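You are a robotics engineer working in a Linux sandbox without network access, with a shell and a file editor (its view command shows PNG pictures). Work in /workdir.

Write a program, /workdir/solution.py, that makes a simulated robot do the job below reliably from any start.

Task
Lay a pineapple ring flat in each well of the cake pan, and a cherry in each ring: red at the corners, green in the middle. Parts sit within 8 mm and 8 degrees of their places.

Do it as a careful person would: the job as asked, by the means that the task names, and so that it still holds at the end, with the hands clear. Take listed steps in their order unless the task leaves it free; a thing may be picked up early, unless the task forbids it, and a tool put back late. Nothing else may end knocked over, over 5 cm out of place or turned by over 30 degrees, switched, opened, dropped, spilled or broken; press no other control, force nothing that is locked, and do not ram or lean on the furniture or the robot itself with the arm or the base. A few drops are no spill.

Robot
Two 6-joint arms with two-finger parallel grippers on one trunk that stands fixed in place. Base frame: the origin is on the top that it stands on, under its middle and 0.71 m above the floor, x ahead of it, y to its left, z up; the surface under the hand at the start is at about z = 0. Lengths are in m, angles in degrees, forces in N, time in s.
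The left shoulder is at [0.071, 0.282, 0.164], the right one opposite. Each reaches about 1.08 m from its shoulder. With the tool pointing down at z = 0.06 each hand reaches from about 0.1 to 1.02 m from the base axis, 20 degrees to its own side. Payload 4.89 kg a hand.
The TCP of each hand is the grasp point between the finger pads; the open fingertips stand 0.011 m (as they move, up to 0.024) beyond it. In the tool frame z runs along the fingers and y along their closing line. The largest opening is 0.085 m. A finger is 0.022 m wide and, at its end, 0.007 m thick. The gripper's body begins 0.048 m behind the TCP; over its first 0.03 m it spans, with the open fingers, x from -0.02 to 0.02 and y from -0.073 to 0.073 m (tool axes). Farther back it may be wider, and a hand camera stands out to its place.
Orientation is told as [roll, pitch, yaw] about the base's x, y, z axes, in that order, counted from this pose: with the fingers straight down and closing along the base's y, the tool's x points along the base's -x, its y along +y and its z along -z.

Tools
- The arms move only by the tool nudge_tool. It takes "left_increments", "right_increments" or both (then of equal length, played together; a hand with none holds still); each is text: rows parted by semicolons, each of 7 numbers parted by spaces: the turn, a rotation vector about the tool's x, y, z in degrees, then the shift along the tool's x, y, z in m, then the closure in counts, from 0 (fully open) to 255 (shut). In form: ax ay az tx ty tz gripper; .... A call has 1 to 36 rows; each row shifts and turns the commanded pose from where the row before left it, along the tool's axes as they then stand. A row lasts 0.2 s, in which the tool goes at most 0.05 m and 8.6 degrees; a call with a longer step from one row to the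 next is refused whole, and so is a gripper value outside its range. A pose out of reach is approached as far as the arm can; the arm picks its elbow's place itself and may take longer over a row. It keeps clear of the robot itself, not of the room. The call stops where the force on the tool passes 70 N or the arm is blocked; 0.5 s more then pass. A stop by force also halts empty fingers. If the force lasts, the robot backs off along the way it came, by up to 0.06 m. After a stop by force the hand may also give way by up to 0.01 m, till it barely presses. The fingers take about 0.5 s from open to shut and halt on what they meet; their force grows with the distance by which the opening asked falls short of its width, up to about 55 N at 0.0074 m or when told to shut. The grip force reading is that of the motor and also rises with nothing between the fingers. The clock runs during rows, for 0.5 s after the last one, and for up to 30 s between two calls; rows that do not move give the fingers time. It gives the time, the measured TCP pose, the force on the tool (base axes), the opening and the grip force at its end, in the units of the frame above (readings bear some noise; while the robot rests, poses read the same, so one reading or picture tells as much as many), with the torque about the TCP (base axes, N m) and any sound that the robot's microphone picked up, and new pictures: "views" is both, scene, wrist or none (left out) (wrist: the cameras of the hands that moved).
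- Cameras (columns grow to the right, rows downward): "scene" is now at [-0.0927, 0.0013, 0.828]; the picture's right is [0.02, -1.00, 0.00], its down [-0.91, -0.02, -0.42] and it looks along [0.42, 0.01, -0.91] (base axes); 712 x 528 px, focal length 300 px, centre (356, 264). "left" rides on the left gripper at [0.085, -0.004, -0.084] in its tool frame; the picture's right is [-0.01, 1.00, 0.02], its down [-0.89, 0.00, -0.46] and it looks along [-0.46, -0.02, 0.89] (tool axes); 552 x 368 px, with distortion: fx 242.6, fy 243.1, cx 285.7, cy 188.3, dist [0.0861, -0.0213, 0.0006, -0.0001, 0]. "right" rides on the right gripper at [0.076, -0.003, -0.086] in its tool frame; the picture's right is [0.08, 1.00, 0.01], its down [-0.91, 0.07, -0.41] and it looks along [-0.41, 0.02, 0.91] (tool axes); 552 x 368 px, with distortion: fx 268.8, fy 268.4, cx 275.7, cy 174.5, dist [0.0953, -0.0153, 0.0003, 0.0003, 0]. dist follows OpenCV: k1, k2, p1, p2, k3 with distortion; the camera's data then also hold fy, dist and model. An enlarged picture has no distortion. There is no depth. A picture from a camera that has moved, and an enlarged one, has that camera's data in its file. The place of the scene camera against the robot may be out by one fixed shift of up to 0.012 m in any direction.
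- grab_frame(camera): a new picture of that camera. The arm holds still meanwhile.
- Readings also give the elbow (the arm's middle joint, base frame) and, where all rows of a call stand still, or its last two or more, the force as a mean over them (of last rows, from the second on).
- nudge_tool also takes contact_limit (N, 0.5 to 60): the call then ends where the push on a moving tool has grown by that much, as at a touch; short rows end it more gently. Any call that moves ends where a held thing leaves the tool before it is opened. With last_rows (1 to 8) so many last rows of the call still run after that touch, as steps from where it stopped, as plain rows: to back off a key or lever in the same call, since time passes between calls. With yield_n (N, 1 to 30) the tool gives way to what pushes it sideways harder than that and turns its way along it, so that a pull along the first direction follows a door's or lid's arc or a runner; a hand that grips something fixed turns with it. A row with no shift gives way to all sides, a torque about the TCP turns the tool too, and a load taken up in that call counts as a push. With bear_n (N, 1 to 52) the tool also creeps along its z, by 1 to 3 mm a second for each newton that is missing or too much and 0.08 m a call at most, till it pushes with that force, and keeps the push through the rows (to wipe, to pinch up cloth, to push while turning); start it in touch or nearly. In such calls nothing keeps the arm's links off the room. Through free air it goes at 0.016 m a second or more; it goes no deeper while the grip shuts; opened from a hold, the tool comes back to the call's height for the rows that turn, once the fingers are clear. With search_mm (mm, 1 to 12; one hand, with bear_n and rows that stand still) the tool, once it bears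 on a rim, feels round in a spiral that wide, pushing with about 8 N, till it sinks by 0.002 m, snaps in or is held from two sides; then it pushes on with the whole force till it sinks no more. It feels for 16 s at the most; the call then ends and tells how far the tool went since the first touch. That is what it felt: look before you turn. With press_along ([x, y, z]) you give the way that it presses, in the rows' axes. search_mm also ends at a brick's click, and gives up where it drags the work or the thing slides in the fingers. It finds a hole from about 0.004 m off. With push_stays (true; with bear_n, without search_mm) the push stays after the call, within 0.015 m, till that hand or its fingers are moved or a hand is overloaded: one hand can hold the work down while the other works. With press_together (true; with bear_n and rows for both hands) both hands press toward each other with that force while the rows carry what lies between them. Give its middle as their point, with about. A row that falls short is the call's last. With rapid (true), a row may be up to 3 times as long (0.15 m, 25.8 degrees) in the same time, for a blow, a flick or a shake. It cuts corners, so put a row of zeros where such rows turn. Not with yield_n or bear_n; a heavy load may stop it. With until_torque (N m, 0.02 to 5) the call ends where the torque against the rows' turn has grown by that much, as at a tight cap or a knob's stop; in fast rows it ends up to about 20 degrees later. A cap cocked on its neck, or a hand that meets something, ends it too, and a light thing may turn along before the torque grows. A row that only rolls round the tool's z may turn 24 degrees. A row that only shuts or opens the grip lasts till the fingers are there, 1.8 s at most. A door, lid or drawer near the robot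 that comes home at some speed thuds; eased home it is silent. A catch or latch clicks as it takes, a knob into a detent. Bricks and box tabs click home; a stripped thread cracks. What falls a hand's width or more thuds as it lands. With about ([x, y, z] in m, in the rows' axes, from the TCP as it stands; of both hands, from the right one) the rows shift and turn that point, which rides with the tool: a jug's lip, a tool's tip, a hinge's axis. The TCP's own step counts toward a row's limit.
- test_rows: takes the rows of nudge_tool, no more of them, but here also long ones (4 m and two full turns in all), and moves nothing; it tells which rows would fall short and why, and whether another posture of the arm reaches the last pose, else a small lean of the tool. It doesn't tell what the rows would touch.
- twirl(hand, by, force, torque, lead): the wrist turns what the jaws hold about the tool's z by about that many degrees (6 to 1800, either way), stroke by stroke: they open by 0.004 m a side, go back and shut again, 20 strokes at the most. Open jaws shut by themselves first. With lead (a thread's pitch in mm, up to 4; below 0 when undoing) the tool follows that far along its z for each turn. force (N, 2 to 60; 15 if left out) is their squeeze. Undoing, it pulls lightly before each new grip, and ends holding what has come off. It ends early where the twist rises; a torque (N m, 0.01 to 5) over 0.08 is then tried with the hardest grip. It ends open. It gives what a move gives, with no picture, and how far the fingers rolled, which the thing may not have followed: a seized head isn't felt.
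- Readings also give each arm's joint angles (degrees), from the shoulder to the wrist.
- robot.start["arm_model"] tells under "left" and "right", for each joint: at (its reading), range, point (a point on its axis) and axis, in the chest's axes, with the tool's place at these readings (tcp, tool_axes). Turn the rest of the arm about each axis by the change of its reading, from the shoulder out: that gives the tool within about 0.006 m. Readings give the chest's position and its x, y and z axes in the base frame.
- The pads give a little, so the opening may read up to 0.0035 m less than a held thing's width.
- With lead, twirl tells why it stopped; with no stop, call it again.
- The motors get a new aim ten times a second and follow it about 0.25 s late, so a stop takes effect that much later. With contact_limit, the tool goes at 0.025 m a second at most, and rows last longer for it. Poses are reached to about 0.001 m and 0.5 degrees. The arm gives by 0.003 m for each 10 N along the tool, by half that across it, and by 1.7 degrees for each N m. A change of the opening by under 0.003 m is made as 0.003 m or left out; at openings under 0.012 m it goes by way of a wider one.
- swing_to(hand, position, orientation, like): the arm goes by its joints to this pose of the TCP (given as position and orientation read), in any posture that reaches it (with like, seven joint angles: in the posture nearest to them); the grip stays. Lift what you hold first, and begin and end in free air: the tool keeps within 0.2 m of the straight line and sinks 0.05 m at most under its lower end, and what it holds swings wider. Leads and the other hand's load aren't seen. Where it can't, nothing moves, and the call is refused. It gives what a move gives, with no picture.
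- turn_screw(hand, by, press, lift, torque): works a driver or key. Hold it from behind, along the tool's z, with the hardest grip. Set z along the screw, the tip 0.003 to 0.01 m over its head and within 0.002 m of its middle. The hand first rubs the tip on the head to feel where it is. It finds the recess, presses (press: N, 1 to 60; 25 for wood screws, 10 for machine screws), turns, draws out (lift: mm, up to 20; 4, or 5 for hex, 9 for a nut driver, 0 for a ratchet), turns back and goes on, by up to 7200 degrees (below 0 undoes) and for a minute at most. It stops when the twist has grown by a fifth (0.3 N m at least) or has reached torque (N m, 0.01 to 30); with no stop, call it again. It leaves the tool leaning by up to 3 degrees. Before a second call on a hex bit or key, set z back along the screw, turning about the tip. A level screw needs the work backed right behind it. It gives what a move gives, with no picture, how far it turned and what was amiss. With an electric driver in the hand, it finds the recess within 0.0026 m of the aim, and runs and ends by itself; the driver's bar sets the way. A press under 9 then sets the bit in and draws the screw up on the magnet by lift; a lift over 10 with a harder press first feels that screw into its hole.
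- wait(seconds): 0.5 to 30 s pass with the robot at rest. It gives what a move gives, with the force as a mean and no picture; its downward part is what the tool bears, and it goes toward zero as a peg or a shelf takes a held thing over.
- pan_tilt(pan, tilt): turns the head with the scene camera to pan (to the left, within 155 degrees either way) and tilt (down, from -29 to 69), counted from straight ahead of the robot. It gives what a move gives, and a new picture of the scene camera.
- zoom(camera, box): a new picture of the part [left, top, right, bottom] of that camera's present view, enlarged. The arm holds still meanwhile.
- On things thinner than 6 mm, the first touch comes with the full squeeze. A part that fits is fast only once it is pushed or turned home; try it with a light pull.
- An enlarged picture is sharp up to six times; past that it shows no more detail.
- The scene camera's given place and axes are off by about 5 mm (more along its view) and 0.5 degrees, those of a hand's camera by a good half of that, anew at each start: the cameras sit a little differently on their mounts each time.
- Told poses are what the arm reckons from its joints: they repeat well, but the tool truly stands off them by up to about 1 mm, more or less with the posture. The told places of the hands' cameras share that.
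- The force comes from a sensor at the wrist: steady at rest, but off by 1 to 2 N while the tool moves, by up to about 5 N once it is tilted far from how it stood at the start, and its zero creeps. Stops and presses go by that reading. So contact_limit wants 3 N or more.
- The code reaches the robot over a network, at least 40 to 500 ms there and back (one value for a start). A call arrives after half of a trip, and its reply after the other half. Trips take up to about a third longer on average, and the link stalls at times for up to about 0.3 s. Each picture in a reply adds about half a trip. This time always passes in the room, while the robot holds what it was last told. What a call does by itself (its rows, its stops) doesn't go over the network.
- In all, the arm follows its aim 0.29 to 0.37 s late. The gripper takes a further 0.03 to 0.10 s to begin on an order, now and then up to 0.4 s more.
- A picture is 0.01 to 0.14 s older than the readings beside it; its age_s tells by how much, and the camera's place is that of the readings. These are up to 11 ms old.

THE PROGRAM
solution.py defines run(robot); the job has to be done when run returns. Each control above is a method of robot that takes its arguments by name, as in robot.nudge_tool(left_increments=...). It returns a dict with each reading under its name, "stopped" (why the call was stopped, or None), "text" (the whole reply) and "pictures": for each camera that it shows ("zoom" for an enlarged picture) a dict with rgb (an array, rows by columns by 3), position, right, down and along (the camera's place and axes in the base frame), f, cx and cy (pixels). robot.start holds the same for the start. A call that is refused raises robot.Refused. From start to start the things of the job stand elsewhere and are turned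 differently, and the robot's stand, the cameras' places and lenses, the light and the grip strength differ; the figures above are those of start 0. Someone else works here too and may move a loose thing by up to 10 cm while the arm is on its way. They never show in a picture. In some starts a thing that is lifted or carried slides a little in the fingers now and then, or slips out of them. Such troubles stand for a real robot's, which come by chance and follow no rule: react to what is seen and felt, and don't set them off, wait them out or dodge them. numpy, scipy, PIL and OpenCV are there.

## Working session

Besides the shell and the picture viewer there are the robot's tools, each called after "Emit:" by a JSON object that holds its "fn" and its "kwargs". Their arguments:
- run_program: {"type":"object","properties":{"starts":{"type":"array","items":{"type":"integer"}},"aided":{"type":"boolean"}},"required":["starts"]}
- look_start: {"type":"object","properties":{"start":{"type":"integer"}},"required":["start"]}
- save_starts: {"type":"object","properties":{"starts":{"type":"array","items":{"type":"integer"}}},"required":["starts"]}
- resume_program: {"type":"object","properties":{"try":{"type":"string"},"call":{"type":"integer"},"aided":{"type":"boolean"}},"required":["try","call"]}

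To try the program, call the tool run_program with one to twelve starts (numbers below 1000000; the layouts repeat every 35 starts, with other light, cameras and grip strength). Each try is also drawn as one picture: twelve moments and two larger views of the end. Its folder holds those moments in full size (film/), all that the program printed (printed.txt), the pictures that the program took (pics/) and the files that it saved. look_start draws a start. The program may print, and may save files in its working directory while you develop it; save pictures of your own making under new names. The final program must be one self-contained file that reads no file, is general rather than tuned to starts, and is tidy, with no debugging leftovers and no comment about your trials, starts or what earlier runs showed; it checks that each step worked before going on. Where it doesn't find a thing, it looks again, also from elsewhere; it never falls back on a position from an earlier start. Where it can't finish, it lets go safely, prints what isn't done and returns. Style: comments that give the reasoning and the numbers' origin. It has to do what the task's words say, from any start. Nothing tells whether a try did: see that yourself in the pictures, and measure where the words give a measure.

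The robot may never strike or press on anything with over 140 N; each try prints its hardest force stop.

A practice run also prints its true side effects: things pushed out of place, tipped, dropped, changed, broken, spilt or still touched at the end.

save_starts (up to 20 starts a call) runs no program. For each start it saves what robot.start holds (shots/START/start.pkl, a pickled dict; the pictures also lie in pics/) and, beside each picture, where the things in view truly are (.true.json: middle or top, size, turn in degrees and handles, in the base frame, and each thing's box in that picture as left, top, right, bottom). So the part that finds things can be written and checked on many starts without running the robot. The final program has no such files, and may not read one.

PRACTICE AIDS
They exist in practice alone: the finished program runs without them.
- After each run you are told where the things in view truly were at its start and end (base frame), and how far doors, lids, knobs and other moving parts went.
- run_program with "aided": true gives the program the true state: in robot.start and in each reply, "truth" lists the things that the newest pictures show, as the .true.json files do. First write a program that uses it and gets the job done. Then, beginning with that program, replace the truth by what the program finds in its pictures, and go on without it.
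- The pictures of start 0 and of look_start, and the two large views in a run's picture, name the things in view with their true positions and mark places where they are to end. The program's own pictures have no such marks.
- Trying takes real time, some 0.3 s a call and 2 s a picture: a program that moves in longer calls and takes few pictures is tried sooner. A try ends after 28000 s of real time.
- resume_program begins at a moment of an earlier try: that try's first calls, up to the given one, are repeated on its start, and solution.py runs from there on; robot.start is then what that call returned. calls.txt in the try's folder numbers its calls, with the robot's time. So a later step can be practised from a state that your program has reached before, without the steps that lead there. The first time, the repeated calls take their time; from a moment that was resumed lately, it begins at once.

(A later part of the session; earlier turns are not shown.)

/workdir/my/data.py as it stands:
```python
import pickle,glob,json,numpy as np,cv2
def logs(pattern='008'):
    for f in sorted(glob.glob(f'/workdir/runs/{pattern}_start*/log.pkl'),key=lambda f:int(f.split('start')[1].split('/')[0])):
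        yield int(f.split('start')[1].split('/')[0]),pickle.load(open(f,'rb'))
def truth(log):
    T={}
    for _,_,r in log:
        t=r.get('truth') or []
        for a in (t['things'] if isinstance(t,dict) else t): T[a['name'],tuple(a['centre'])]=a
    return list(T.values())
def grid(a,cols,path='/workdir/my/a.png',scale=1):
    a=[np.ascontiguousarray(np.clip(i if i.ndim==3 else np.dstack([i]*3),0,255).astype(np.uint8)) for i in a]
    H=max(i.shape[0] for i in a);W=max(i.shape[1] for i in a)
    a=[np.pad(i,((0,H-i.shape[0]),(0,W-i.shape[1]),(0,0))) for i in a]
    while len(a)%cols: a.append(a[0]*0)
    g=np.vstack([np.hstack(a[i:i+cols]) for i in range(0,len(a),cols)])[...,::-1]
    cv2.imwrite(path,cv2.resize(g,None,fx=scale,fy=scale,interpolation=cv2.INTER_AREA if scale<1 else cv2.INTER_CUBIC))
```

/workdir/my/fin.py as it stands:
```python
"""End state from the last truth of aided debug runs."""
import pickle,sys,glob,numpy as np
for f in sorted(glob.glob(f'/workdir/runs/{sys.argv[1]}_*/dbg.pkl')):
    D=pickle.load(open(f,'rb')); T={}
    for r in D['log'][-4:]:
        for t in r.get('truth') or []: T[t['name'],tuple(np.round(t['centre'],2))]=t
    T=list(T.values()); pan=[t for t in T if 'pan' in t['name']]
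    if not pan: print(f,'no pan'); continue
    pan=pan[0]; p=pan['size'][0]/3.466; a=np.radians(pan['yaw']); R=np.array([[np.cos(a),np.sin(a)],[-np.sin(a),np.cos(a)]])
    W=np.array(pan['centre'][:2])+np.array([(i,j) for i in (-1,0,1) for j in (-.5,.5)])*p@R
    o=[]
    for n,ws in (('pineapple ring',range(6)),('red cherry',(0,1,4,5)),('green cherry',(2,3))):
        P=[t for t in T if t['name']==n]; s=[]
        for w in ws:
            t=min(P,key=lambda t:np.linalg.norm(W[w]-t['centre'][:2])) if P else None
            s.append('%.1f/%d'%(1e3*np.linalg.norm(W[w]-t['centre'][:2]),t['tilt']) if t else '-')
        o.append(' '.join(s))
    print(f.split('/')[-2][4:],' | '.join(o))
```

```bash
cd /workdir/my && cat p2_vision.py
```

```text
# --------------------------------------------------------------------------------------------- seeing

# The kit changes size as a whole, so its widths are told as shares of the distance between two wells
# (measured in enlarged pictures). They only start the fits; the real sizes are measured.
RIM, RING, CHERRY = 0.4545, 0.306, 0.107  # radii
HOLE = 0.415  # of the ring's radius
RING_HEIGHT, CHERRY_HEIGHT = 0.445, 0.65  # of a well's depth
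GRID = np.array([(i, j) for i in (-1, 0, 1) for j in (-0.5, 0.5)])
PAN_HALF = np.array([1.73, 1.05])


class View:
    """A picture with the camera's place; for a hand camera, also the hand's pose and what its fingers hide."""

    def __init__(self, picture, arm=None):
        self.picture, self.arm = picture, arm
        self.told_axes = Rotation.from_matrix([picture[k] for k in ("right", "down", "along")]).as_matrix()
        self.image = cv2.GaussianBlur(picture["rgb"].astype(np.float32), (0, 0), 0.7)
        self.focal = np.array([picture["f"], picture.get("fy", picture["f"])])
        self.middle = np.array([picture["cx"], picture["cy"]]) - 0.5
        self.lens = np.array(picture.get("dist", np.zeros(5)), float)
        self.clear = np.zeros(self.image.shape[:2], np.uint8)
        self.clear[3:-3, 3:-3] = 1
        self.correct(arm.mount_error if arm else np.zeros(6))
        if arm:
            self.tcp, self.tool, self.opening = arm.read("position"), arm.measured_axes(), float(arm.read("width"))
            self.hide_fingers()

    def correct(self, error):
        """Apply the mount's error: a shift and a rotation vector (radians), in the camera's axes."""
        self.position = self.picture["position"] + error[:3] @ self.told_axes
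        self.axes = Rotation.from_rotvec(error[3:]).as_matrix() @ self.told_axes

    def hull(self, points):
        return cv2.convexHull(np.clip(self.project(points), -2000, 2000).astype(np.int32))

    def hide(self, points):
        cv2.fillConvexPoly(self.clear, self.hull(points), 0)

    def hide_fingers(self):
        """Cross-sections (half width, inner y, outer y, z) of a finger and its links, 2 mm oversize."""
        gap, tip = self.opening / 2 - 0.0015, tip_reach(self.opening) + 0.002
        pad = [(0.013, gap, gap + 0.012, tip), (0.013, gap, gap + 0.023, tip - 0.04)]
        links = [(0.018, gap, gap + 0.03, tip - 0.036), (0.022, 0.008, 0.082, -0.06)]
        for side, part in itertools.product((-1, 1), (pad, links)):
            corners = [(x, side * y, z) for half, *ys, z in part for x in (-half, half) for y in ys]
            self.hide(self.tcp + np.array(corners) @ self.tool.T)

    def project(self, points):
        seen = (points - self.position) @ self.axes.T
        depth = np.maximum(seen[..., 2], 1e-3)
        x, y = seen[..., 0] / depth, seen[..., 1] / depth
        k1, k2, p1, p2, _ = self.lens
        x, y = np.clip(x, -4, 4), np.clip(y, -4, 4)
        r2 = np.minimum(x * x + y * y, 3.0)  # the lens model folds back outside the picture
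        grow = 1 + k1 * r2 + k2 * r2 * r2
        bent = [x * grow + 2 * p1 * x * y + p2 * (r2 + 2 * x * x), y * grow + p1 * (r2 + 2 * y * y) + 2 * p2 * x * y]
        return np.stack(bent, -1) * self.focal + self.middle

    def on_level(self, pixel, z):
        """The point at height z that a pixel shows, or None if its ray does not lead down."""
        bent = ((pixel - self.middle) / self.focal).reshape(1, 1, 2)
        ray = np.r_[cv2.undistortPoints(bent, np.eye(3), self.lens).ravel(), 1] @ self.axes
        return self.position + ray * (z - self.position[2]) / ray[2] if ray[2] < -0.2 else None

    def colours(self, pixels):
        return cv2.remap(self.image, pixels.astype(np.float32), None, cv2.INTER_LINEAR, borderMode=cv2.BORDER_REPLICATE)

    def pick(self, image, pixels):
        rows, columns = self.clear.shape
        spot = np.clip(np.rint(pixels), 0, [columns - 1, rows - 1]).astype(int)
        return image[spot[..., 1], spot[..., 0]]

    def shows(self, pixels):
        return self.pick(self.clear, pixels) > 0

    def from_above(self, spots, z):
        """The picture redrawn on a level grid, as logarithms so that light and colour cast drop out of edges."""
        pixels = self.project(np.dstack([spots, np.full(spots.shape[:2], z)]))
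        return np.log(self.colours(pixels) + 10), self.shows(pixels)


def level_grid(low, high, cell):
    return np.stack(np.meshgrid(*(np.arange(a, b, cell) for a, b in zip(low, high)), indexing="ij"), -1)


def turned(points, yaw):
    c, s = np.cos(np.radians(yaw)), np.sin(np.radians(yaw))
    return np.asarray(points) @ np.array([[c, s], [-s, c]])


def apart(a, b):
    """Distance as seen from above."""
    return np.linalg.norm(np.asarray(a)[..., :2] - np.asarray(b)[..., :2], axis=-1)


def tint(rgb, kind):
    """How strongly a colour is that of a part: about 1 for the part, 0 or less for steel."""
    r, g, b = np.moveaxis(np.log(rgb + 10), -1, 0)
    if kind == "red":
        return 1.3 * (r - g - 0.3 * np.maximum(g - b, 0) - 0.2)
    if kind == "green":
        return 1.5 * np.minimum(g - r, g - b + 0.2)
    return 1.5 * (g - b) - 2.5 * np.maximum(np.abs(r - g - 0.12) - 0.15, 0)


def circle(centre, radius, count=48):
    """Points, tangents and outward directions of a level circle."""
    angle = np.linspace(0, 2 * np.pi, count, endpoint=False)
    outward = np.c_[np.cos(angle), np.sin(angle), np.zeros(count)]
    return centre + radius * outward, np.cross(UP, outward), outward


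def find_edges(view, points, tangents, reach):
    """For each point of an outline, the strongest change of colour within reach pixels across it."""
    pixels = view.project(points)
    along = view.project(points + 1e-4 * tangents) - pixels
    along /= np.linalg.norm(along, axis=1, keepdims=True) + 1e-12
    across = along[:, ::-1] * [1, -1]
    offsets = np.arange(-reach - 1, reach + 1.01, 0.5)
    line = pixels[:, None] + offsets[:, None] * across[:, None]
    profile = sum(view.colours(line + k * along[:, None]) for k in (-1, 0, 1)) / 3
    change = np.linalg.norm(profile[:, 2:] - profile[:, :-2], axis=2)
    best = change[:, 1:-1].argmax(1) + 1
    before, peak, after = (change[np.arange(len(points)), best + k] for k in (-1, 0, 1))
    offset = offsets[best + 1] + 0.25 * np.clip((after - before) / (2 * peak - before - after + 1e-6), -1, 1)
    contrast = peak / (profile.mean((1, 2)) + 20)
    # Grain alone gives a contrast of about 0.03; a slope that still rises at the window's end is no edge.
    weight = np.clip((contrast - 0.03) / 0.09, 0, 1) * (peak >= np.maximum(before, after))
    return pixels + offset[:, None] * across, across, weight


def fit_outline(outline, guess, spread, reaches=(5, 3, 2)):
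    """Fit a model to the edges in the pictures.

    outline(values) lists (view, points, tangents, visible); spread says how far each value may stray from
    its guess (0 holds it). Returns the values and the share of the visible outline that lies on an edge.
    """
    guess, spread = np.array(guess, float), np.array(spread, float)
    free = np.diag(spread)[spread > 0]
    strayed, support = np.zeros(len(free)), 0.0
    for reach in reaches:
        parts = outline(guess + strayed @ free)
        visible = np.concatenate([part[3] for part in parts])
        if visible.sum() < 10:
            return guess, 0.0
        found = [find_edges(view, points, tangents, reach) for view, points, tangents, _ in parts]
        edge, across, weight = (np.concatenate(column)[visible] for column in zip(*found))

        def misses(s):
            pixels = np.concatenate([view.project(points) for view, points, *_ in outline(guess + s @ free)])
            return ((pixels[visible] - edge) * across).sum(1)

        def residuals(s):
            # Cauchy weighting, so that shadows, glints and neighbours do not pull the fit.
            miss = misses(s) / (reach / 4)
            return np.r_[weight * np.sign(miss) * np.sqrt(np.log1p(miss ** 2)), s]

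        strayed = least_squares(residuals, strayed, method="lm", max_nfev=12 * (len(free) + 1), ftol=1e-4).x
        support = np.mean((np.abs(misses(strayed)) < 1.0) & (weight > 0.1))
    return guess + strayed @ free, support


def circle_evidence(view, spots, z, radii):
    """For each radius: how well the edges round each spot follow a circle (up to 1), and the share in view."""
    cell = spots[1, 0, 0] - spots[0, 0, 0]
    image, shown = view.from_above(spots, z)
    dx, dy = np.gradient(cv2.GaussianBlur(image, (0, 0), 0.8), axis=(0, 1))
    energy = (dx * dx + dy * dy).sum(2)
    scale = shown / (energy + 3 * np.median(energy[shown]) + 1e-6) if shown.any() else 0 * energy
    # Doubling the edge's angle makes light-on-dark and dark-on-light count alike.
    cos2, sin2 = (dx * dx - dy * dy).sum(2) * scale, 2 * (dx * dy).sum(2) * scale
    for radius in radii:
        size = int(radius / cell) + 3
        x, y = np.mgrid[-size:size + 1, -size:size + 1]
        band = np.exp(-(np.hypot(x, y) - radius / cell) ** 2)
        angle = 2 * np.arctan2(y, x)
        sums = [cv2.filter2D(a.astype(np.float32), -1, b * band / band.sum(), borderType=cv2.BORDER_CONSTANT)
                for a, b in ((cos2, np.cos(angle)), (sin2, np.sin(angle)), (shown, 1))]
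        yield sums[0] + sums[1], sums[2]


def peaks(score, least, width):
    """Indices of the local maxima above least, the best first."""
    found = np.argwhere((score > least) & (score == cv2.dilate(score, np.ones((width, width), np.uint8))))
    return found[np.argsort(-score[tuple(found.T)])]


class Pan:
    """The pan's middle, the height of its top, its turn, the distance between wells and a rim's radius."""

    def __init__(self, values):
        self.values = np.array(values, float)
        self.centre, (self.top, self.yaw, self.pitch, self.rim) = self.values[:3], self.values[2:]
        self.wells = self.centre + np.c_[turned(GRID * self.pitch, self.yaw), np.zeros(6)]

    def outline(self, view):
        points, tangents, _ = circle(self.wells[:, None], self.rim)
        points = points.reshape(-1, 3)
        return view, points, np.tile(tangents, (6, 1)), view.shows(view.project(points))

    def fitted(self, views, spread, reaches=(5, 3, 2)):
        values, support = fit_outline(lambda v: [Pan(v).outline(view) for view in views], self.values, spread, reaches)
        return Pan(values), support

    def well_at(self, point):
        distance = apart(self.wells, point)
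        return int(distance.argmin()) if distance.min() < self.rim else None

    def outside(self, points):
        """How far points lie beyond the pan's edge; below 0 over the pan."""
        local = turned(np.asarray(points)[..., :2] - self.centre[:2], -self.yaw)
        return (np.abs(local) - PAN_HALF * self.pitch).max(-1)

    def gap(self, points):
        """About how far points are from the pan's metal. A well narrows by 0.3 mm for each mm of depth."""
        depth = self.top - points[..., 2]
        in_well = self.rim - 0.3 * depth - apart(points[..., None, :], self.wells).min(-1)
        return np.max([-depth, self.outside(points), in_well], 0)

    def hides(self, view, points):
        """Whether the line of sight to each point passes through the pan's top sheet."""
        share = (self.top - points[:, 2:]) / (view.position[2] - points[:, 2:])
        through = points + share * (view.position - points)
        open_well = apart(through[:, None], self.wells).min(1) < self.rim - 0.002
        return (share[:, 0] > 0.005) & (self.outside(through) < 0.002) & ~open_well


def search_pan(views, low, high, top, pitches):
    """The best grid of two by three rims in this area of the table, or None."""
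    cell = 0.0025
    spots = level_grid(low, high, cell)
    yaws = np.arange(0, 180, 2.0)
    best, best_score = None, 0.0
    evidence = [circle_evidence(view, spots, top, RIM * np.array(pitches)) for view in views]
    for pitch, *found in zip(pitches, *evidence):
        # A rim that should be in view and is not counts against a grid; one out of view counts nothing.
        score = sum(cv2.dilate(rims, np.ones((2, 2))) - 0.25 * shown for rims, shown in found)
        score /= np.maximum(sum(shown for _, shown in found), 1)
        nodes = np.array([turned(GRID * pitch / cell, yaw) for yaw in yaws])
        for well, place in itertools.product(peaks(score, 0.1, 9)[:6], range(6)):
            middles = well - nodes[:, place]
            cells = np.moveaxis(middles[:, None] + nodes, -1, 0)
            totals = ndimage.map_coordinates(score, cells, order=1).sum(1)
            if totals.max() > best_score:
                k, best_score = totals.argmax(), totals.max()
                best = Pan([*(spots[0, 0] + middles[k] * cell), top, yaws[k], pitch, RIM * pitch])
    return best


def calibrate(views, pan):
    """Find how a hand camera really sits, from pictures of the pan taken with the hand turned.

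    The pan must come out at one place in all of them. That leaves only the camera's height on the hand
    open. Returns the mount's error, the pan, and how well they fit.
    """
    def outline(values):
        for view in views:
            view.correct(values[:6])
        return [Pan(values[6:]).outline(view) for view in views]

    spread = [0.005] * 6 + [0.01, 0.01, 0.02, 3, 0.005, 0.003]
    values, support = fit_outline(outline, np.r_[np.zeros(6), pan.values], spread, (12, 8, 5, 3, 2))
    return values[:6], Pan(values[6:]), support


class Part:
    """A ring or a cherry: its middle, radius and height, and its tilt as a rotation vector (radians)."""

    def __init__(self, kind, values, support=0.0):
        self.kind, self.values, self.support = kind, np.r_[values, 0.0, 0.0][:7], support
        self.place, (self.radius, self.height) = self.values[:3], self.values[3:5]
        self.axes = cv2.Rodrigues(np.r_[self.values[5:], 0])[0]
        self.tilt = np.degrees(np.hypot(*self.values[5:]))
        self.is_ring = kind == "ring"
        extent = self.height / 2 * abs(self.axes[2, 2]) + self.radius * np.hypot(*self.axes[:2, 2])
        self.foot, self.top = self.place[2] - extent, self.place[2] + extent

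    def moved_to(self, place):
        return Part(self.kind, [*place, *self.values[3:]], self.support)

    def ring_edges(self, eye):
        height = 0.78 * self.height  # its edges are rounded, so they show a little inside its faces
        for radius, sign in ((self.radius, 1), (self.radius * HOLE, -1)):
            top, tangents, outward = circle(UP * height / 2, radius, 48 if sign > 0 else 24)
            bottom = top - height * UP
            sight = eye - top
            # The angle under which the wall shows. Under 0.03 rad (8 pixels) its two edges get mixed up.
            wall = sign * height * (sight * outward).sum(1) / (sight * sight).sum(1)
            yield top, tangents, (wall < 0.003) | (wall > 0.03)
            through = bottom + (eye - bottom) * height / (eye[2] + height / 2)
            yield bottom, tangents, (wall > 0.03) & (sign * (apart(through, UP) - radius) > 0)

    def cherry_edges(self, eye):
        # A cherry is nearly a ball, a little flattened: its outline is that of a ball in stretched space.
        size = np.array([self.radius, self.radius, self.height / 2])
        eye = eye / size
        facing = Rotation.from_euler("ZY", [np.arctan2(eye[1], eye[0]), np.arctan2(apart(eye, UP), eye[2])])
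        _, tangents, outward = circle(np.zeros(3), 1, 32)
        points = eye / (eye @ eye) + np.sqrt(max(1 - 1 / (eye @ eye), 0)) * facing.apply(outward)
        yield points * size, facing.apply(tangents), np.ones(32, bool)

    def outline(self, view, pan=None):
        eye = (view.position - self.place) @ self.axes
        edges = self.ring_edges(eye) if self.is_ring else self.cherry_edges(eye)
        points, tangents, visible = (np.concatenate(column) for column in zip(*edges))
        points, tangents = self.place + points @ self.axes.T, tangents @ self.axes.T
        visible = visible & view.shows(view.project(points))
        return view, points, tangents, visible & ~pan.hides(view, points) if pan else visible

    def fitted(self, views, pan=None, z=0.0, radius=0.0, tilt=0.0, reaches=(5, 3, 2)):
        """Fit to the pictures; z, radius and tilt say how far those may stray."""
        spread = [0.005, 0.005, z, radius, 0] + [np.radians(tilt) * self.is_ring] * 2
        values, support = fit_outline(lambda v: [Part(self.kind, v).outline(view, pan) for view in views],
                                      self.values, spread, reaches)
        return Part(self.kind, values, support)

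    def tint_in(self, view):
        """How strongly the part's face has its colour in this picture."""
        middle = UP * self.height / 2 * self.is_ring
        shares = (0.6, 0.8) if self.is_ring else (0.3, 0.6)
        points = np.concatenate([circle(middle, self.radius * share, 16)[0] for share in shares])
        pixels = view.project(self.place + points @ self.axes.T)
        shown = view.shows(pixels)
        return np.median(tint(view.colours(pixels[None])[0], self.kind)[shown]) if shown.sum() >= 6 else 0.0


def disc_mean(image, shown, inner, outer):
    """Mean of what is in view between two radii (in cells) round each spot, and the share in view."""
    size = int(outer) + 1
    distance = np.hypot(*np.mgrid[-size:size + 1, -size:size + 1])
    band = ((distance >= inner) & (distance <= outer)).astype(np.float32)
    total, share = (cv2.filter2D(a.astype(np.float32), -1, band / band.sum(), borderType=cv2.BORDER_CONSTANT)
                    for a in (image * shown, shown))
    return total / np.maximum(share, 0.3), share


def search_parts(view, like, low, high, pan=None):
    """All parts of the kind, size and level of like that one picture shows in this area."""
    cell = 0.0015
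    spots = level_grid(low, high, cell)
    z, radius = like.place[2] + like.is_ring * like.height / 2, like.radius / cell
    image, shown = view.from_above(spots, z)
    colour = np.clip(tint(np.exp(image) - 10, like.kind), 0, 0.7) / 0.7
    if like.is_ring:
        # Some tables are as yellow as a ring, so shape leads and colour only has to agree.
        sizes = like.radius * np.array([0.95, 1, 1.05])
        outer, inner = (circle_evidence(view, spots, z, sizes * share) for share in (1, HOLE))
        score = np.max([np.minimum(a[0], b[0]) + 0.5 * np.maximum(a[0], b[0]) for a, b in zip(outer, inner)], 0)
        score *= np.clip(disc_mean(colour, shown, 0.55 * radius, 0.85 * radius)[0] * 3, 0, 1)
        least = 0.45
    else:
        score = disc_mean(colour, shown, 0, radius)[0] - disc_mean(colour, shown, 1.5 * radius, 2.1 * radius)[0]
        least = 0.35
    parts = []
    for index in peaks(score, least, 2 * int(radius) + 1)[:16]:
        part = like.moved_to([*spots[tuple(index)], like.place[2]]).fitted([view], pan, radius=0.001)
        alone = all(apart(part.place, other.place) > like.radius for other in parts)
        if alone and part.support > 0.45 and abs(part.radius / like.radius - 1) < 0.2:
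            parts.append(part)
    return parts


def gather_parts(views, like, low, high, pan):
    """The parts that two or more pictures agree on, lying anywhere from the table up to the pan's top."""
    sightings = [(view, part) for view in views for part in search_parts(view, like, low, high, pan)]
    heights = like.place[2] + np.arange(-0.01, 0.042, 0.002)[:, None]
    parts = []
    while len(sightings) > 1:
        rays = np.array([view.position + (part.place - view.position) * (heights - view.position[2])
                         / (part.place[2] - view.position[2]) for view, part in sightings])
        misses = apart(rays[:, None], rays[None])
        votes = np.exp(-(misses / 0.004) ** 2).sum(1)
        best, level = np.unravel_index(votes.argmax(), votes.shape)
        agree = misses[best, :, level] < 0.006
        witnesses = [view for (view, _), agrees in zip(sightings, agree) if agrees]
        sightings = [sighting for sighting, agrees in zip(sightings, agree) if not agrees]
        if len(witnesses) < 2:
            break
        flat, tilted = (like.moved_to(rays[best, level]).fitted(witnesses, pan, z=0.005, radius=0.0003, tilt=tilt)
                        for tilt in (0, 10))
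        part = tilted if tilted.support > flat.support + 0.1 else flat
        alone = all(np.linalg.norm(part.place - other.place) > 0.7 * like.height for _, other in parts)
        if alone and part.support > 0.45 and abs(part.radius / like.radius - 1) < 0.15:
            parts.append((len(witnesses) * part.support, part))
    return [part for _, part in sorted(parts, key=lambda pair: -pair[0])]


def gather_fallen(views, like, known, low, high, pan):
    """Further rings, that lean on something or barely show: colour proposes them and their edges decide."""
    images = []
    for view in views:
        image = np.clip(tint(view.image, "ring"), 0, 2)
        for ring in known:
            cv2.fillConvexPoly(image, view.hull(ring.outline(view)[1]), np.nan)
        images.append(np.where(view.clear, image, np.nan))

    def colour(ring, share, count=10):
        """For the ring moved to each spot, the tint at this share of its radius, where two pictures show it."""
        points = spots[:, None] + ring.place + circle(0, share * ring.radius, count)[0] @ ring.axes.T
        seen = np.sort([view.pick(image, view.project(points)) for view, image in zip(views, images)], 0)
        return np.nan_to_num(seen[:2].mean(0)).mean(1)

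    spots = level_grid(low, high, 0.005).reshape(-1, 2) @ np.eye(2, 3)
    middling = like.moved_to(UP * (like.top + 0.005))
    spots = spots[np.argsort(0.7 * colour(middling, 1.8) - colour(middling, 0.6))[:600]]
    # A ring's lowest edge rests on the table, a floor or another ring.
    guesses = [Part("ring", [0, 0, like.foot + z + like.radius * np.sin(tilt) + like.height / 2 * np.cos(tilt),
                             like.radius, like.height, *axis[:2]])
               for tilt, count in ((0, 1), (0.45, 8), (0.8, 12), (1.15, 12))
               for axis in circle(0, tilt, count)[0] for z in (-0.004, 0.002, 0.01)]
    scores = np.array([colour(ring, 0.8) - 0.7 * colour(ring, 1.3) - 0.3 * colour(ring, 0, 1) for ring in guesses])
    rings = []
    while len(rings) < 5 and scores.max() > 0.45:
        close = apart(spots, spots[scores.max(0).argmax()]) < like.radius
        starts = np.transpose(np.unravel_index(np.argsort(-scores * close, None)[:12:3], scores.shape))
        witnesses = [view for view in views if view.shows(view.project(spots[close].mean(0)))] or views
        fits = [guesses[k].moved_to(guesses[k].place + spots[at]).fitted(witnesses, pan, z=0.005, tilt=15)
                for k, at in starts]
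        rings.append(max(fits, key=lambda ring: ring.support))
        scores[:, close] = 0
    return sorted((ring for ring in rings if ring.support > 0.62), key=lambda ring: -ring.support)


def table_edges(views, z):
    """The table's right, back and left edge, each as an outward direction and a distance from the origin.

    They are the straight lines, square to each other, along which the colour changes for the longest way.
    """
    cell = 0.004
    spots = level_grid((-0.15, -0.95), (1.0, 0.95), cell)
    change, seen = np.zeros((3, *spots.shape[:2])), np.zeros(spots.shape[:2])
    for view in views:
        image, shown = view.from_above(spots, z)
        # Mostly hue, since shadows and grain change the brightness.
        image = cv2.GaussianBlur(image - 0.75 * image.mean(2, keepdims=True), (0, 0), 1.5)
        dx, dy = np.gradient(image, axis=(0, 1))
        tensor = np.array([(dx * dx).sum(2), (dx * dy).sum(2), (dy * dy).sum(2)])
        change += shown * tensor / (tensor[0] + tensor[2] + 0.015 ** 2)
        seen += shown

    def best_line(heading, distances, lengths):
        normal, along = turned([[1, 0], [0, 1]], heading)
        line = distances[:, None, None] * normal + lengths[:, None] * along
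        cells = np.moveaxis((line - spots[0, 0]) / cell, -1, 0)
        c, s = np.cos(np.radians(2 * heading)), np.sin(np.radians(2 * heading))
        total, count = (ndimage.map_coordinates(a, cells, order=1).sum(1)
                        for a in (c * (change[0] - change[2]) + 2 * s * change[1], seen))
        score = total / (count + len(lengths))
        return score.max(), normal, distances[score.argmax()]

    # The arms stand on the table, 0.42 m to each side.
    sideways, ahead, depth = np.arange(0.43, 0.85, 0.003), np.arange(0.55, 0.95, 0.003), np.arange(-0.05, 0.65, cell)
    options = [[best_line(yaw - 90, sideways, depth), best_line(yaw, ahead, np.arange(-0.55, 0.55, cell)),
                best_line(yaw + 90, sideways, -depth)] for yaw in np.arange(-25, 25.1, 0.5)]
    return [line[1:] for line in max(options, key=lambda lines: sum(line[0] for line in lines))]


def tall_points(views):
    """Points on things that stand over 5 cm high, by matching pictures of one camera level by level."""
    levels = np.r_[np.arange(-0.015, 0.14, 0.005), np.arange(0.14, 0.30, 0.003)]
    found = []

    def mean(image):
        return cv2.blur(image, (7, 7))

    for view in views:
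        pixels = np.stack(np.meshgrid(*(np.arange(0, n, 2.0) for n in view.clear.shape[::-1])), -1)
        flat = cv2.undistortPoints(((pixels - view.middle) / view.focal).reshape(-1, 1, 2), np.eye(3), view.lens)
        rays = (np.c_[flat[:, 0], np.ones(len(flat))] @ view.axes).reshape(*pixels.shape[:2], 3).astype(np.float32)
        rays /= np.minimum(rays[..., 2:], -0.2)
        own = np.log(view.colours(pixels).sum(2) + 30)
        own_spread = mean(own * own) - mean(own) ** 2
        likeness = np.zeros((len(levels), *own.shape), np.float32)
        witnesses = np.zeros_like(likeness)
        for (k, z), other in itertools.product(enumerate(levels), views):
            if other is not view:
                there = other.project(view.position + rays * (z - view.position[2]))
                shown = mean(other.shows(there).astype(np.float32)) > 0.99
                its = np.log(other.colours(there).sum(2) + 30)
                together = mean(own * its) - mean(own) * mean(its)
                likeness[k] += shown * 2 * together / (own_spread + mean(its * its) - mean(its) ** 2 + 0.03 ** 2)
                witnesses[k] += shown
        likeness /= np.maximum(witnesses, 1.3)
        height = levels[likeness.argmax(0)]
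        low = levels < 0.05
        sure = (likeness.max(0) > 0.72) & (likeness.max(0) > likeness[low].max(0) + 0.2) & (witnesses[low].min(0) > 0)
        sure &= mean(view.shows(pixels).astype(np.float32)) > 0.99
        found.append((view.position + rays * (height[..., None] - view.position[2]))[sure])
    return found
```

```bash
cd /workdir/my && python3 fin.py 024; cat zz_debug.py zz_drop.py; cat lib.py
```

```text
start1 1.3/0 0.5/0 0.8/0 0.6/0 1.3/0 1.4/0 | 1.4/0 0.5/0 0.9/0 1.4/0 | 0.7/0 1.5/0
start10 0.2/0 0.9/0 0.5/0 2.6/0 0.8/0 3.0/0 | 1.2/0 0.3/0 1.2/0 3.0/0 | 0.5/0 4.0/0
start12 5.5/0 2.6/180 0.8/0 1.6/0 2.2/0 1.2/0 | 5.4/0 3.9/0 1.2/0 1.9/0 | 1.7/0 1.5/67
start15 1.6/0 84.7/0 2.1/0 2.0/0 2.6/0 2.9/0 | 186.9/0 185.7/0 4.0/0 2.9/0 | 2.1/0 0.4/0
start4 1.9/0 1.3/0 3.2/0 3.2/0 2.8/0 2.3/0 | 2.2/0 2.3/0 2.7/0 1.5/0 | 1.8/0 2.8/0
start5 2.8/0 3.2/0 0.5/0 1.5/0 1.1/0 2.6/0 | 1.9/0 3.9/0 1.5/0 1.7/0 | 0.5/0 1.1/0
start6 2.5/0 0.6/0 1.0/0 0.7/0 1.6/0 0.8/0 | 3.4/0 0.6/0 1.6/0 1.1/0 | 1.9/0 0.7/0
start8 123.3/0 83.4/0 87.8/0 0.4/0 1.9/0 2.7/0 | 358.8/0 352.3/0 188.6/0 176.6/0 | 340.5/0 323.7/0


import pickle as _pk, time as _time, traceback as _tb
_run = run
DROP=None; SEED=0
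def run(robot):
    out=open('dbg.txt','w'); log=[]; st={'truth':[], 'tests':0,'clock':0,'drops':0}; rng=np.random.default_rng(int(robot.start['left_position'][0]*1e4)%9973+SEED)
    def say(*a): print('%6.1f'%st['clock'],*a,file=out,flush=True)
    f=lambda v,k=1e3,n=1:np.round(np.asarray(v,float)*k,n).tolist()
    class R:
        start=robot.start; Refused=robot.Refused
        def __getattr__(s,name):
            def call(**k):
                j=st.get('job'); drop=False
                if DROP and name=='nudge_tool' and j and j.load and st['drops']<DROP[2]:
                    key=j.load.arm.name+'_increments'; rows=[x.split() for x in k.get(key,'').split(';')]
                    if key in k and sum(np.hypot(float(x[3]),float(x[4])) for x in rows)>.12 and rng.random()<DROP[not j.load.part.is_ring]:
                        n=len(rows)-2; m=int(rng.integers(0,n)) if rng.random()<.3 else int(rng.integers(max(n-9,0),n-2))
                        for x in rows[m:]: x[6]=str(max(int(x[6])-14,0))
                        k[key]='; '.join(' '.join(x) for x in rows[:m+2]); drop=True; st['drops']+=1
                r=getattr(robot,name)(**k)
                if drop: r=dict(r,stopped='DROP injected: the held thing left the tool')
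                if name=='test_rows':
                    st['tests']+=1
                    if 'fall short' in r['text']: say('  test:',r['text'][:150].replace('\n',' '))
                    return r
                st['clock']=r.get('clock',st['clock'])
                if r.get('stopped'): say('  STOP',r['stopped'])
                if 'out of reach' in r.get('text',''): say('  SHORT',[l[:200] for l in r['text'].split('\n') if 'out of reach' in l])
                if 'sound' in r.get('text','') or 'thud' in r.get('text',''): say('  SOUND',[l for l in r['text'].split('\n') if 'sound' in l or 'thud' in l])
                if r.get('pictures'):
                    st['truth']=r.get('truth') or []
                    q=dict(r); q['pictures']={c:{a:b for a,b in p.items() if a!='rgb'} for c,p in r['pictures'].items()}; log.append(q)
                return r
            return call
    def terr(p):
        T=[t for t in st['truth'] if t['name']==NAMES[p.kind]]
        if not T: return ''
        t=min(T,key=lambda t:np.linalg.norm(p.place-t['centre'])); return 'err %s ttilt %s'%(f(p.place-t['centre']),t['tilt'])
    def show(p): return '%s %s r%.1f h%.1f tilt%.1f s%.2f %s'%(p.kind,f(p.place),p.radius*1e3,p.height*1e3,p.tilt,p.support,terr(p))
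    def perr(p):
        T=[t for t in st['truth'] if 'pan' in t['name']]
        return 'pan %s yaw%.1f pitch%.1f'%(f(p.centre),p.yaw,p.pitch*1e3)+(' err %s'%f(p.centre-[*T[0]['centre'][:2],T[0]['foot_top_z'][1]]) if T else '')
    undo=[]
    def wrap(cls,name,after):
        if not hasattr(cls,name): return
        old=getattr(cls,name); undo.append((cls,name,old))
        def new(s,*a,**k):
            if cls is Job: st['job']=s
            try: r=old(s,*a,**k)
            except Trouble as e: say('TROUBLE in',name,'pic',len(log)-1,e); raise
            after(s,a,r); return r
        setattr(cls,name,new)
    wrap(Job,'calibrate_camera',lambda s,a,r:say('cal',a[0].name,f(a[0].mount_error),perr(r),'sugar %.2f'%a[0].sugar_tint))
    wrap(Job,'take_stock',lambda s,a,r:say('stock depth %.1f'%(s.depth*1e3),perr(s.pan),[round(float(d),3) for n,d in s.room.edges],*['\n        '+show(p)+' seat %s'%s.seat_of(p) for p in s.parts]))
    wrap(Job,'plan',lambda s,a,r:say('PLAN',a[0].kind,'well',a[1],r.arm.name,'take',f(r.approach[-1],1,3),'lay',f(r.laying,1),'aside',f(r.in_hand[0]),'clr',f(r.clearance),'tests',st['tests']))
    wrap(Job,'add',lambda s,a,r:isinstance(a[0],list) and say('FALLEN',*[show(p) for p in a[0]]))
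    wrap(Job,'centre_ring',lambda s,a,r:say('CENTRED',show(a[0]),'->',show(s.parts[-1]),'off %.1f'%(1e3*apart(s.pan.wells,s.parts[-1].place).min())))
    wrap(Job,'find_again',lambda s,a,r:say('  seen pic',len(log)-1,show(r)))
    wrap(Job,'grip',lambda s,a,r:say('  grip',a[0].read('width'),a[0].read('grasp_force'),a[0].read('contact_force'),st.pop('pinch',None)))
    wrap(Arm,'pinch',lambda s,a,r:st.setdefault('pinch',[]).append('%.1f:%.1f'%(s.opening*1e3,r)))
    wrap(Load,'check',lambda s,a,r:say('  held pic',len(log)-1,show(s.part),'in hand',f(s.in_hand),'F',s.arm.read('grasp_force')))
    wrap(Job,'follow_pan',lambda s,a,r:say('     pan s%.2f'%r,perr(s.pan)))
    wrap(Arm,'touch_down',lambda s,a,r:say('  touch',r and round(r*1e3,1),'F',s.read('contact_force'),'miss',f(s.read('position')-a[0][:3]),'lean',a[0][4],'depth %.1f'%(st['job'].depth*1e3)))
    wrap(Arm,'settle',lambda s,a,r:(say('  settle miss',f(s.read('position')-a[0][:3]))))
    wrap(Job,'inspect_pan',lambda s,a,r:say('inspect pic',len(log)-1,*['\n        '+show(p)+' seat %s'%s.seat_of(p) for p in s.parts]))
    wrap(Job,'lay',lambda s,a,r:say('  laid',show(s.parts[-1]),'off %.1f'%(1e3*apart(s.pan.wells,s.parts[-1].place).min()),'seat',s.seat_of(s.parts[-1])))
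    t0=_time.process_time(); t1=_time.time()
    try: _run(R())
    except Exception: say(_tb.format_exc()); raise
    finally:
        for c,n,o in undo: setattr(c,n,o)
        j=st.get('job'); say('cpu %.0f wall %.0f pics %d'%(_time.process_time()-t0,_time.time()-t1,len(log)))
        start={k:v for k,v in robot.start.items() if k!='pictures'}
        _pk.dump(dict(start=start,log=log,mount={a.name:a.mount_error for a in j.arms} if j else None,pan=j.pan.values if j and j.pan else None,room=(j.room.edges,j.room.taken) if j and j.room else None),open('dbg.pkl','wb'))
DROP=(.55,.3,4); SEED=2
import glob
for _f in sorted(glob.glob('/workdir/my/p[0-9]_*.py')): exec(compile(open(_f).read(),_f,'exec'))
from data import *
import time
np.set_printoptions(precision=2,suppress=True,linewidth=170)
class Fake:
    def __init__(s,start): s.start=start
def views_of(log,hand,tag,arm=None):
    arm=arm or Arm(Fake(log[0][2]),hand); out=[]
    for t,h,r in log:
        if t==tag and hand in r['pictures']:
            arm.reply=r; out.append(View(r['pictures'][hand],arm))
    return arm,out
def draw(view,parts,k=1):
    im=cv2.resize(view.picture['rgb'],None,fx=k,fy=k,interpolation=cv2.INTER_CUBIC)
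    for _,P,_,vis in parts:
        for p,v in zip((view.project(P)+.5)*k-.5,vis):
            if v: cv2.circle(im,tuple(np.rint(p).astype(int).tolist()),0 if k<2 else 1,(0,255,255),-1)
    return im
def run_views(d):
    """All wrist views of a debug run, corrected, as list of dict hand->View, plus the log."""
    D=pickle.load(open(f'/workdir/runs/{d}/dbg.pkl','rb'))
    F=sorted(glob.glob(f'/workdir/runs/{d}/pics/*.png'),key=lambda f:int(f.split('/')[-1].split('_')[0])); N=sorted({int(f.split('/')[-1].split('_')[0]) for f in F})[1:]
    arms={h:Arm(Fake(D['start']),h) for h in ('left','right')}
    def get(i,h=None):
        r=D['log'][i]; h=h or list(r['pictures'])[0]
        p=dict(r['pictures'][h],rgb=cv2.imread(f'/workdir/runs/{d}/pics/{N[i]:03d}_{h}.png')[...,::-1].copy())
        if h not in arms: return View(p)
        arms[h].reply=r; arms[h].mount_error=D['mount'][h]; return View(p,arms[h])
    return D,get
import re,sys
def crop(v,p,r=45,k=3,im=None):
    c=np.clip(np.rint(v.project(np.array(p,float))),0,[551,367]).astype(int); im=np.pad(v.picture['rgb'] if im is None else im,((r,r),(r,r),(0,0)))
    return cv2.resize(im[c[1]:c[1]+2*r,c[0]:c[0]+2*r],None,fx=k,fy=k,interpolation=cv2.INTER_CUBIC)
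def lines(d): return open(f'/workdir/runs/{d}/dbg.txt').read().split('\n')
def label(im,t): cv2.putText(im,str(t),(3,14),0,.45,(255,255,255),1); return im
```

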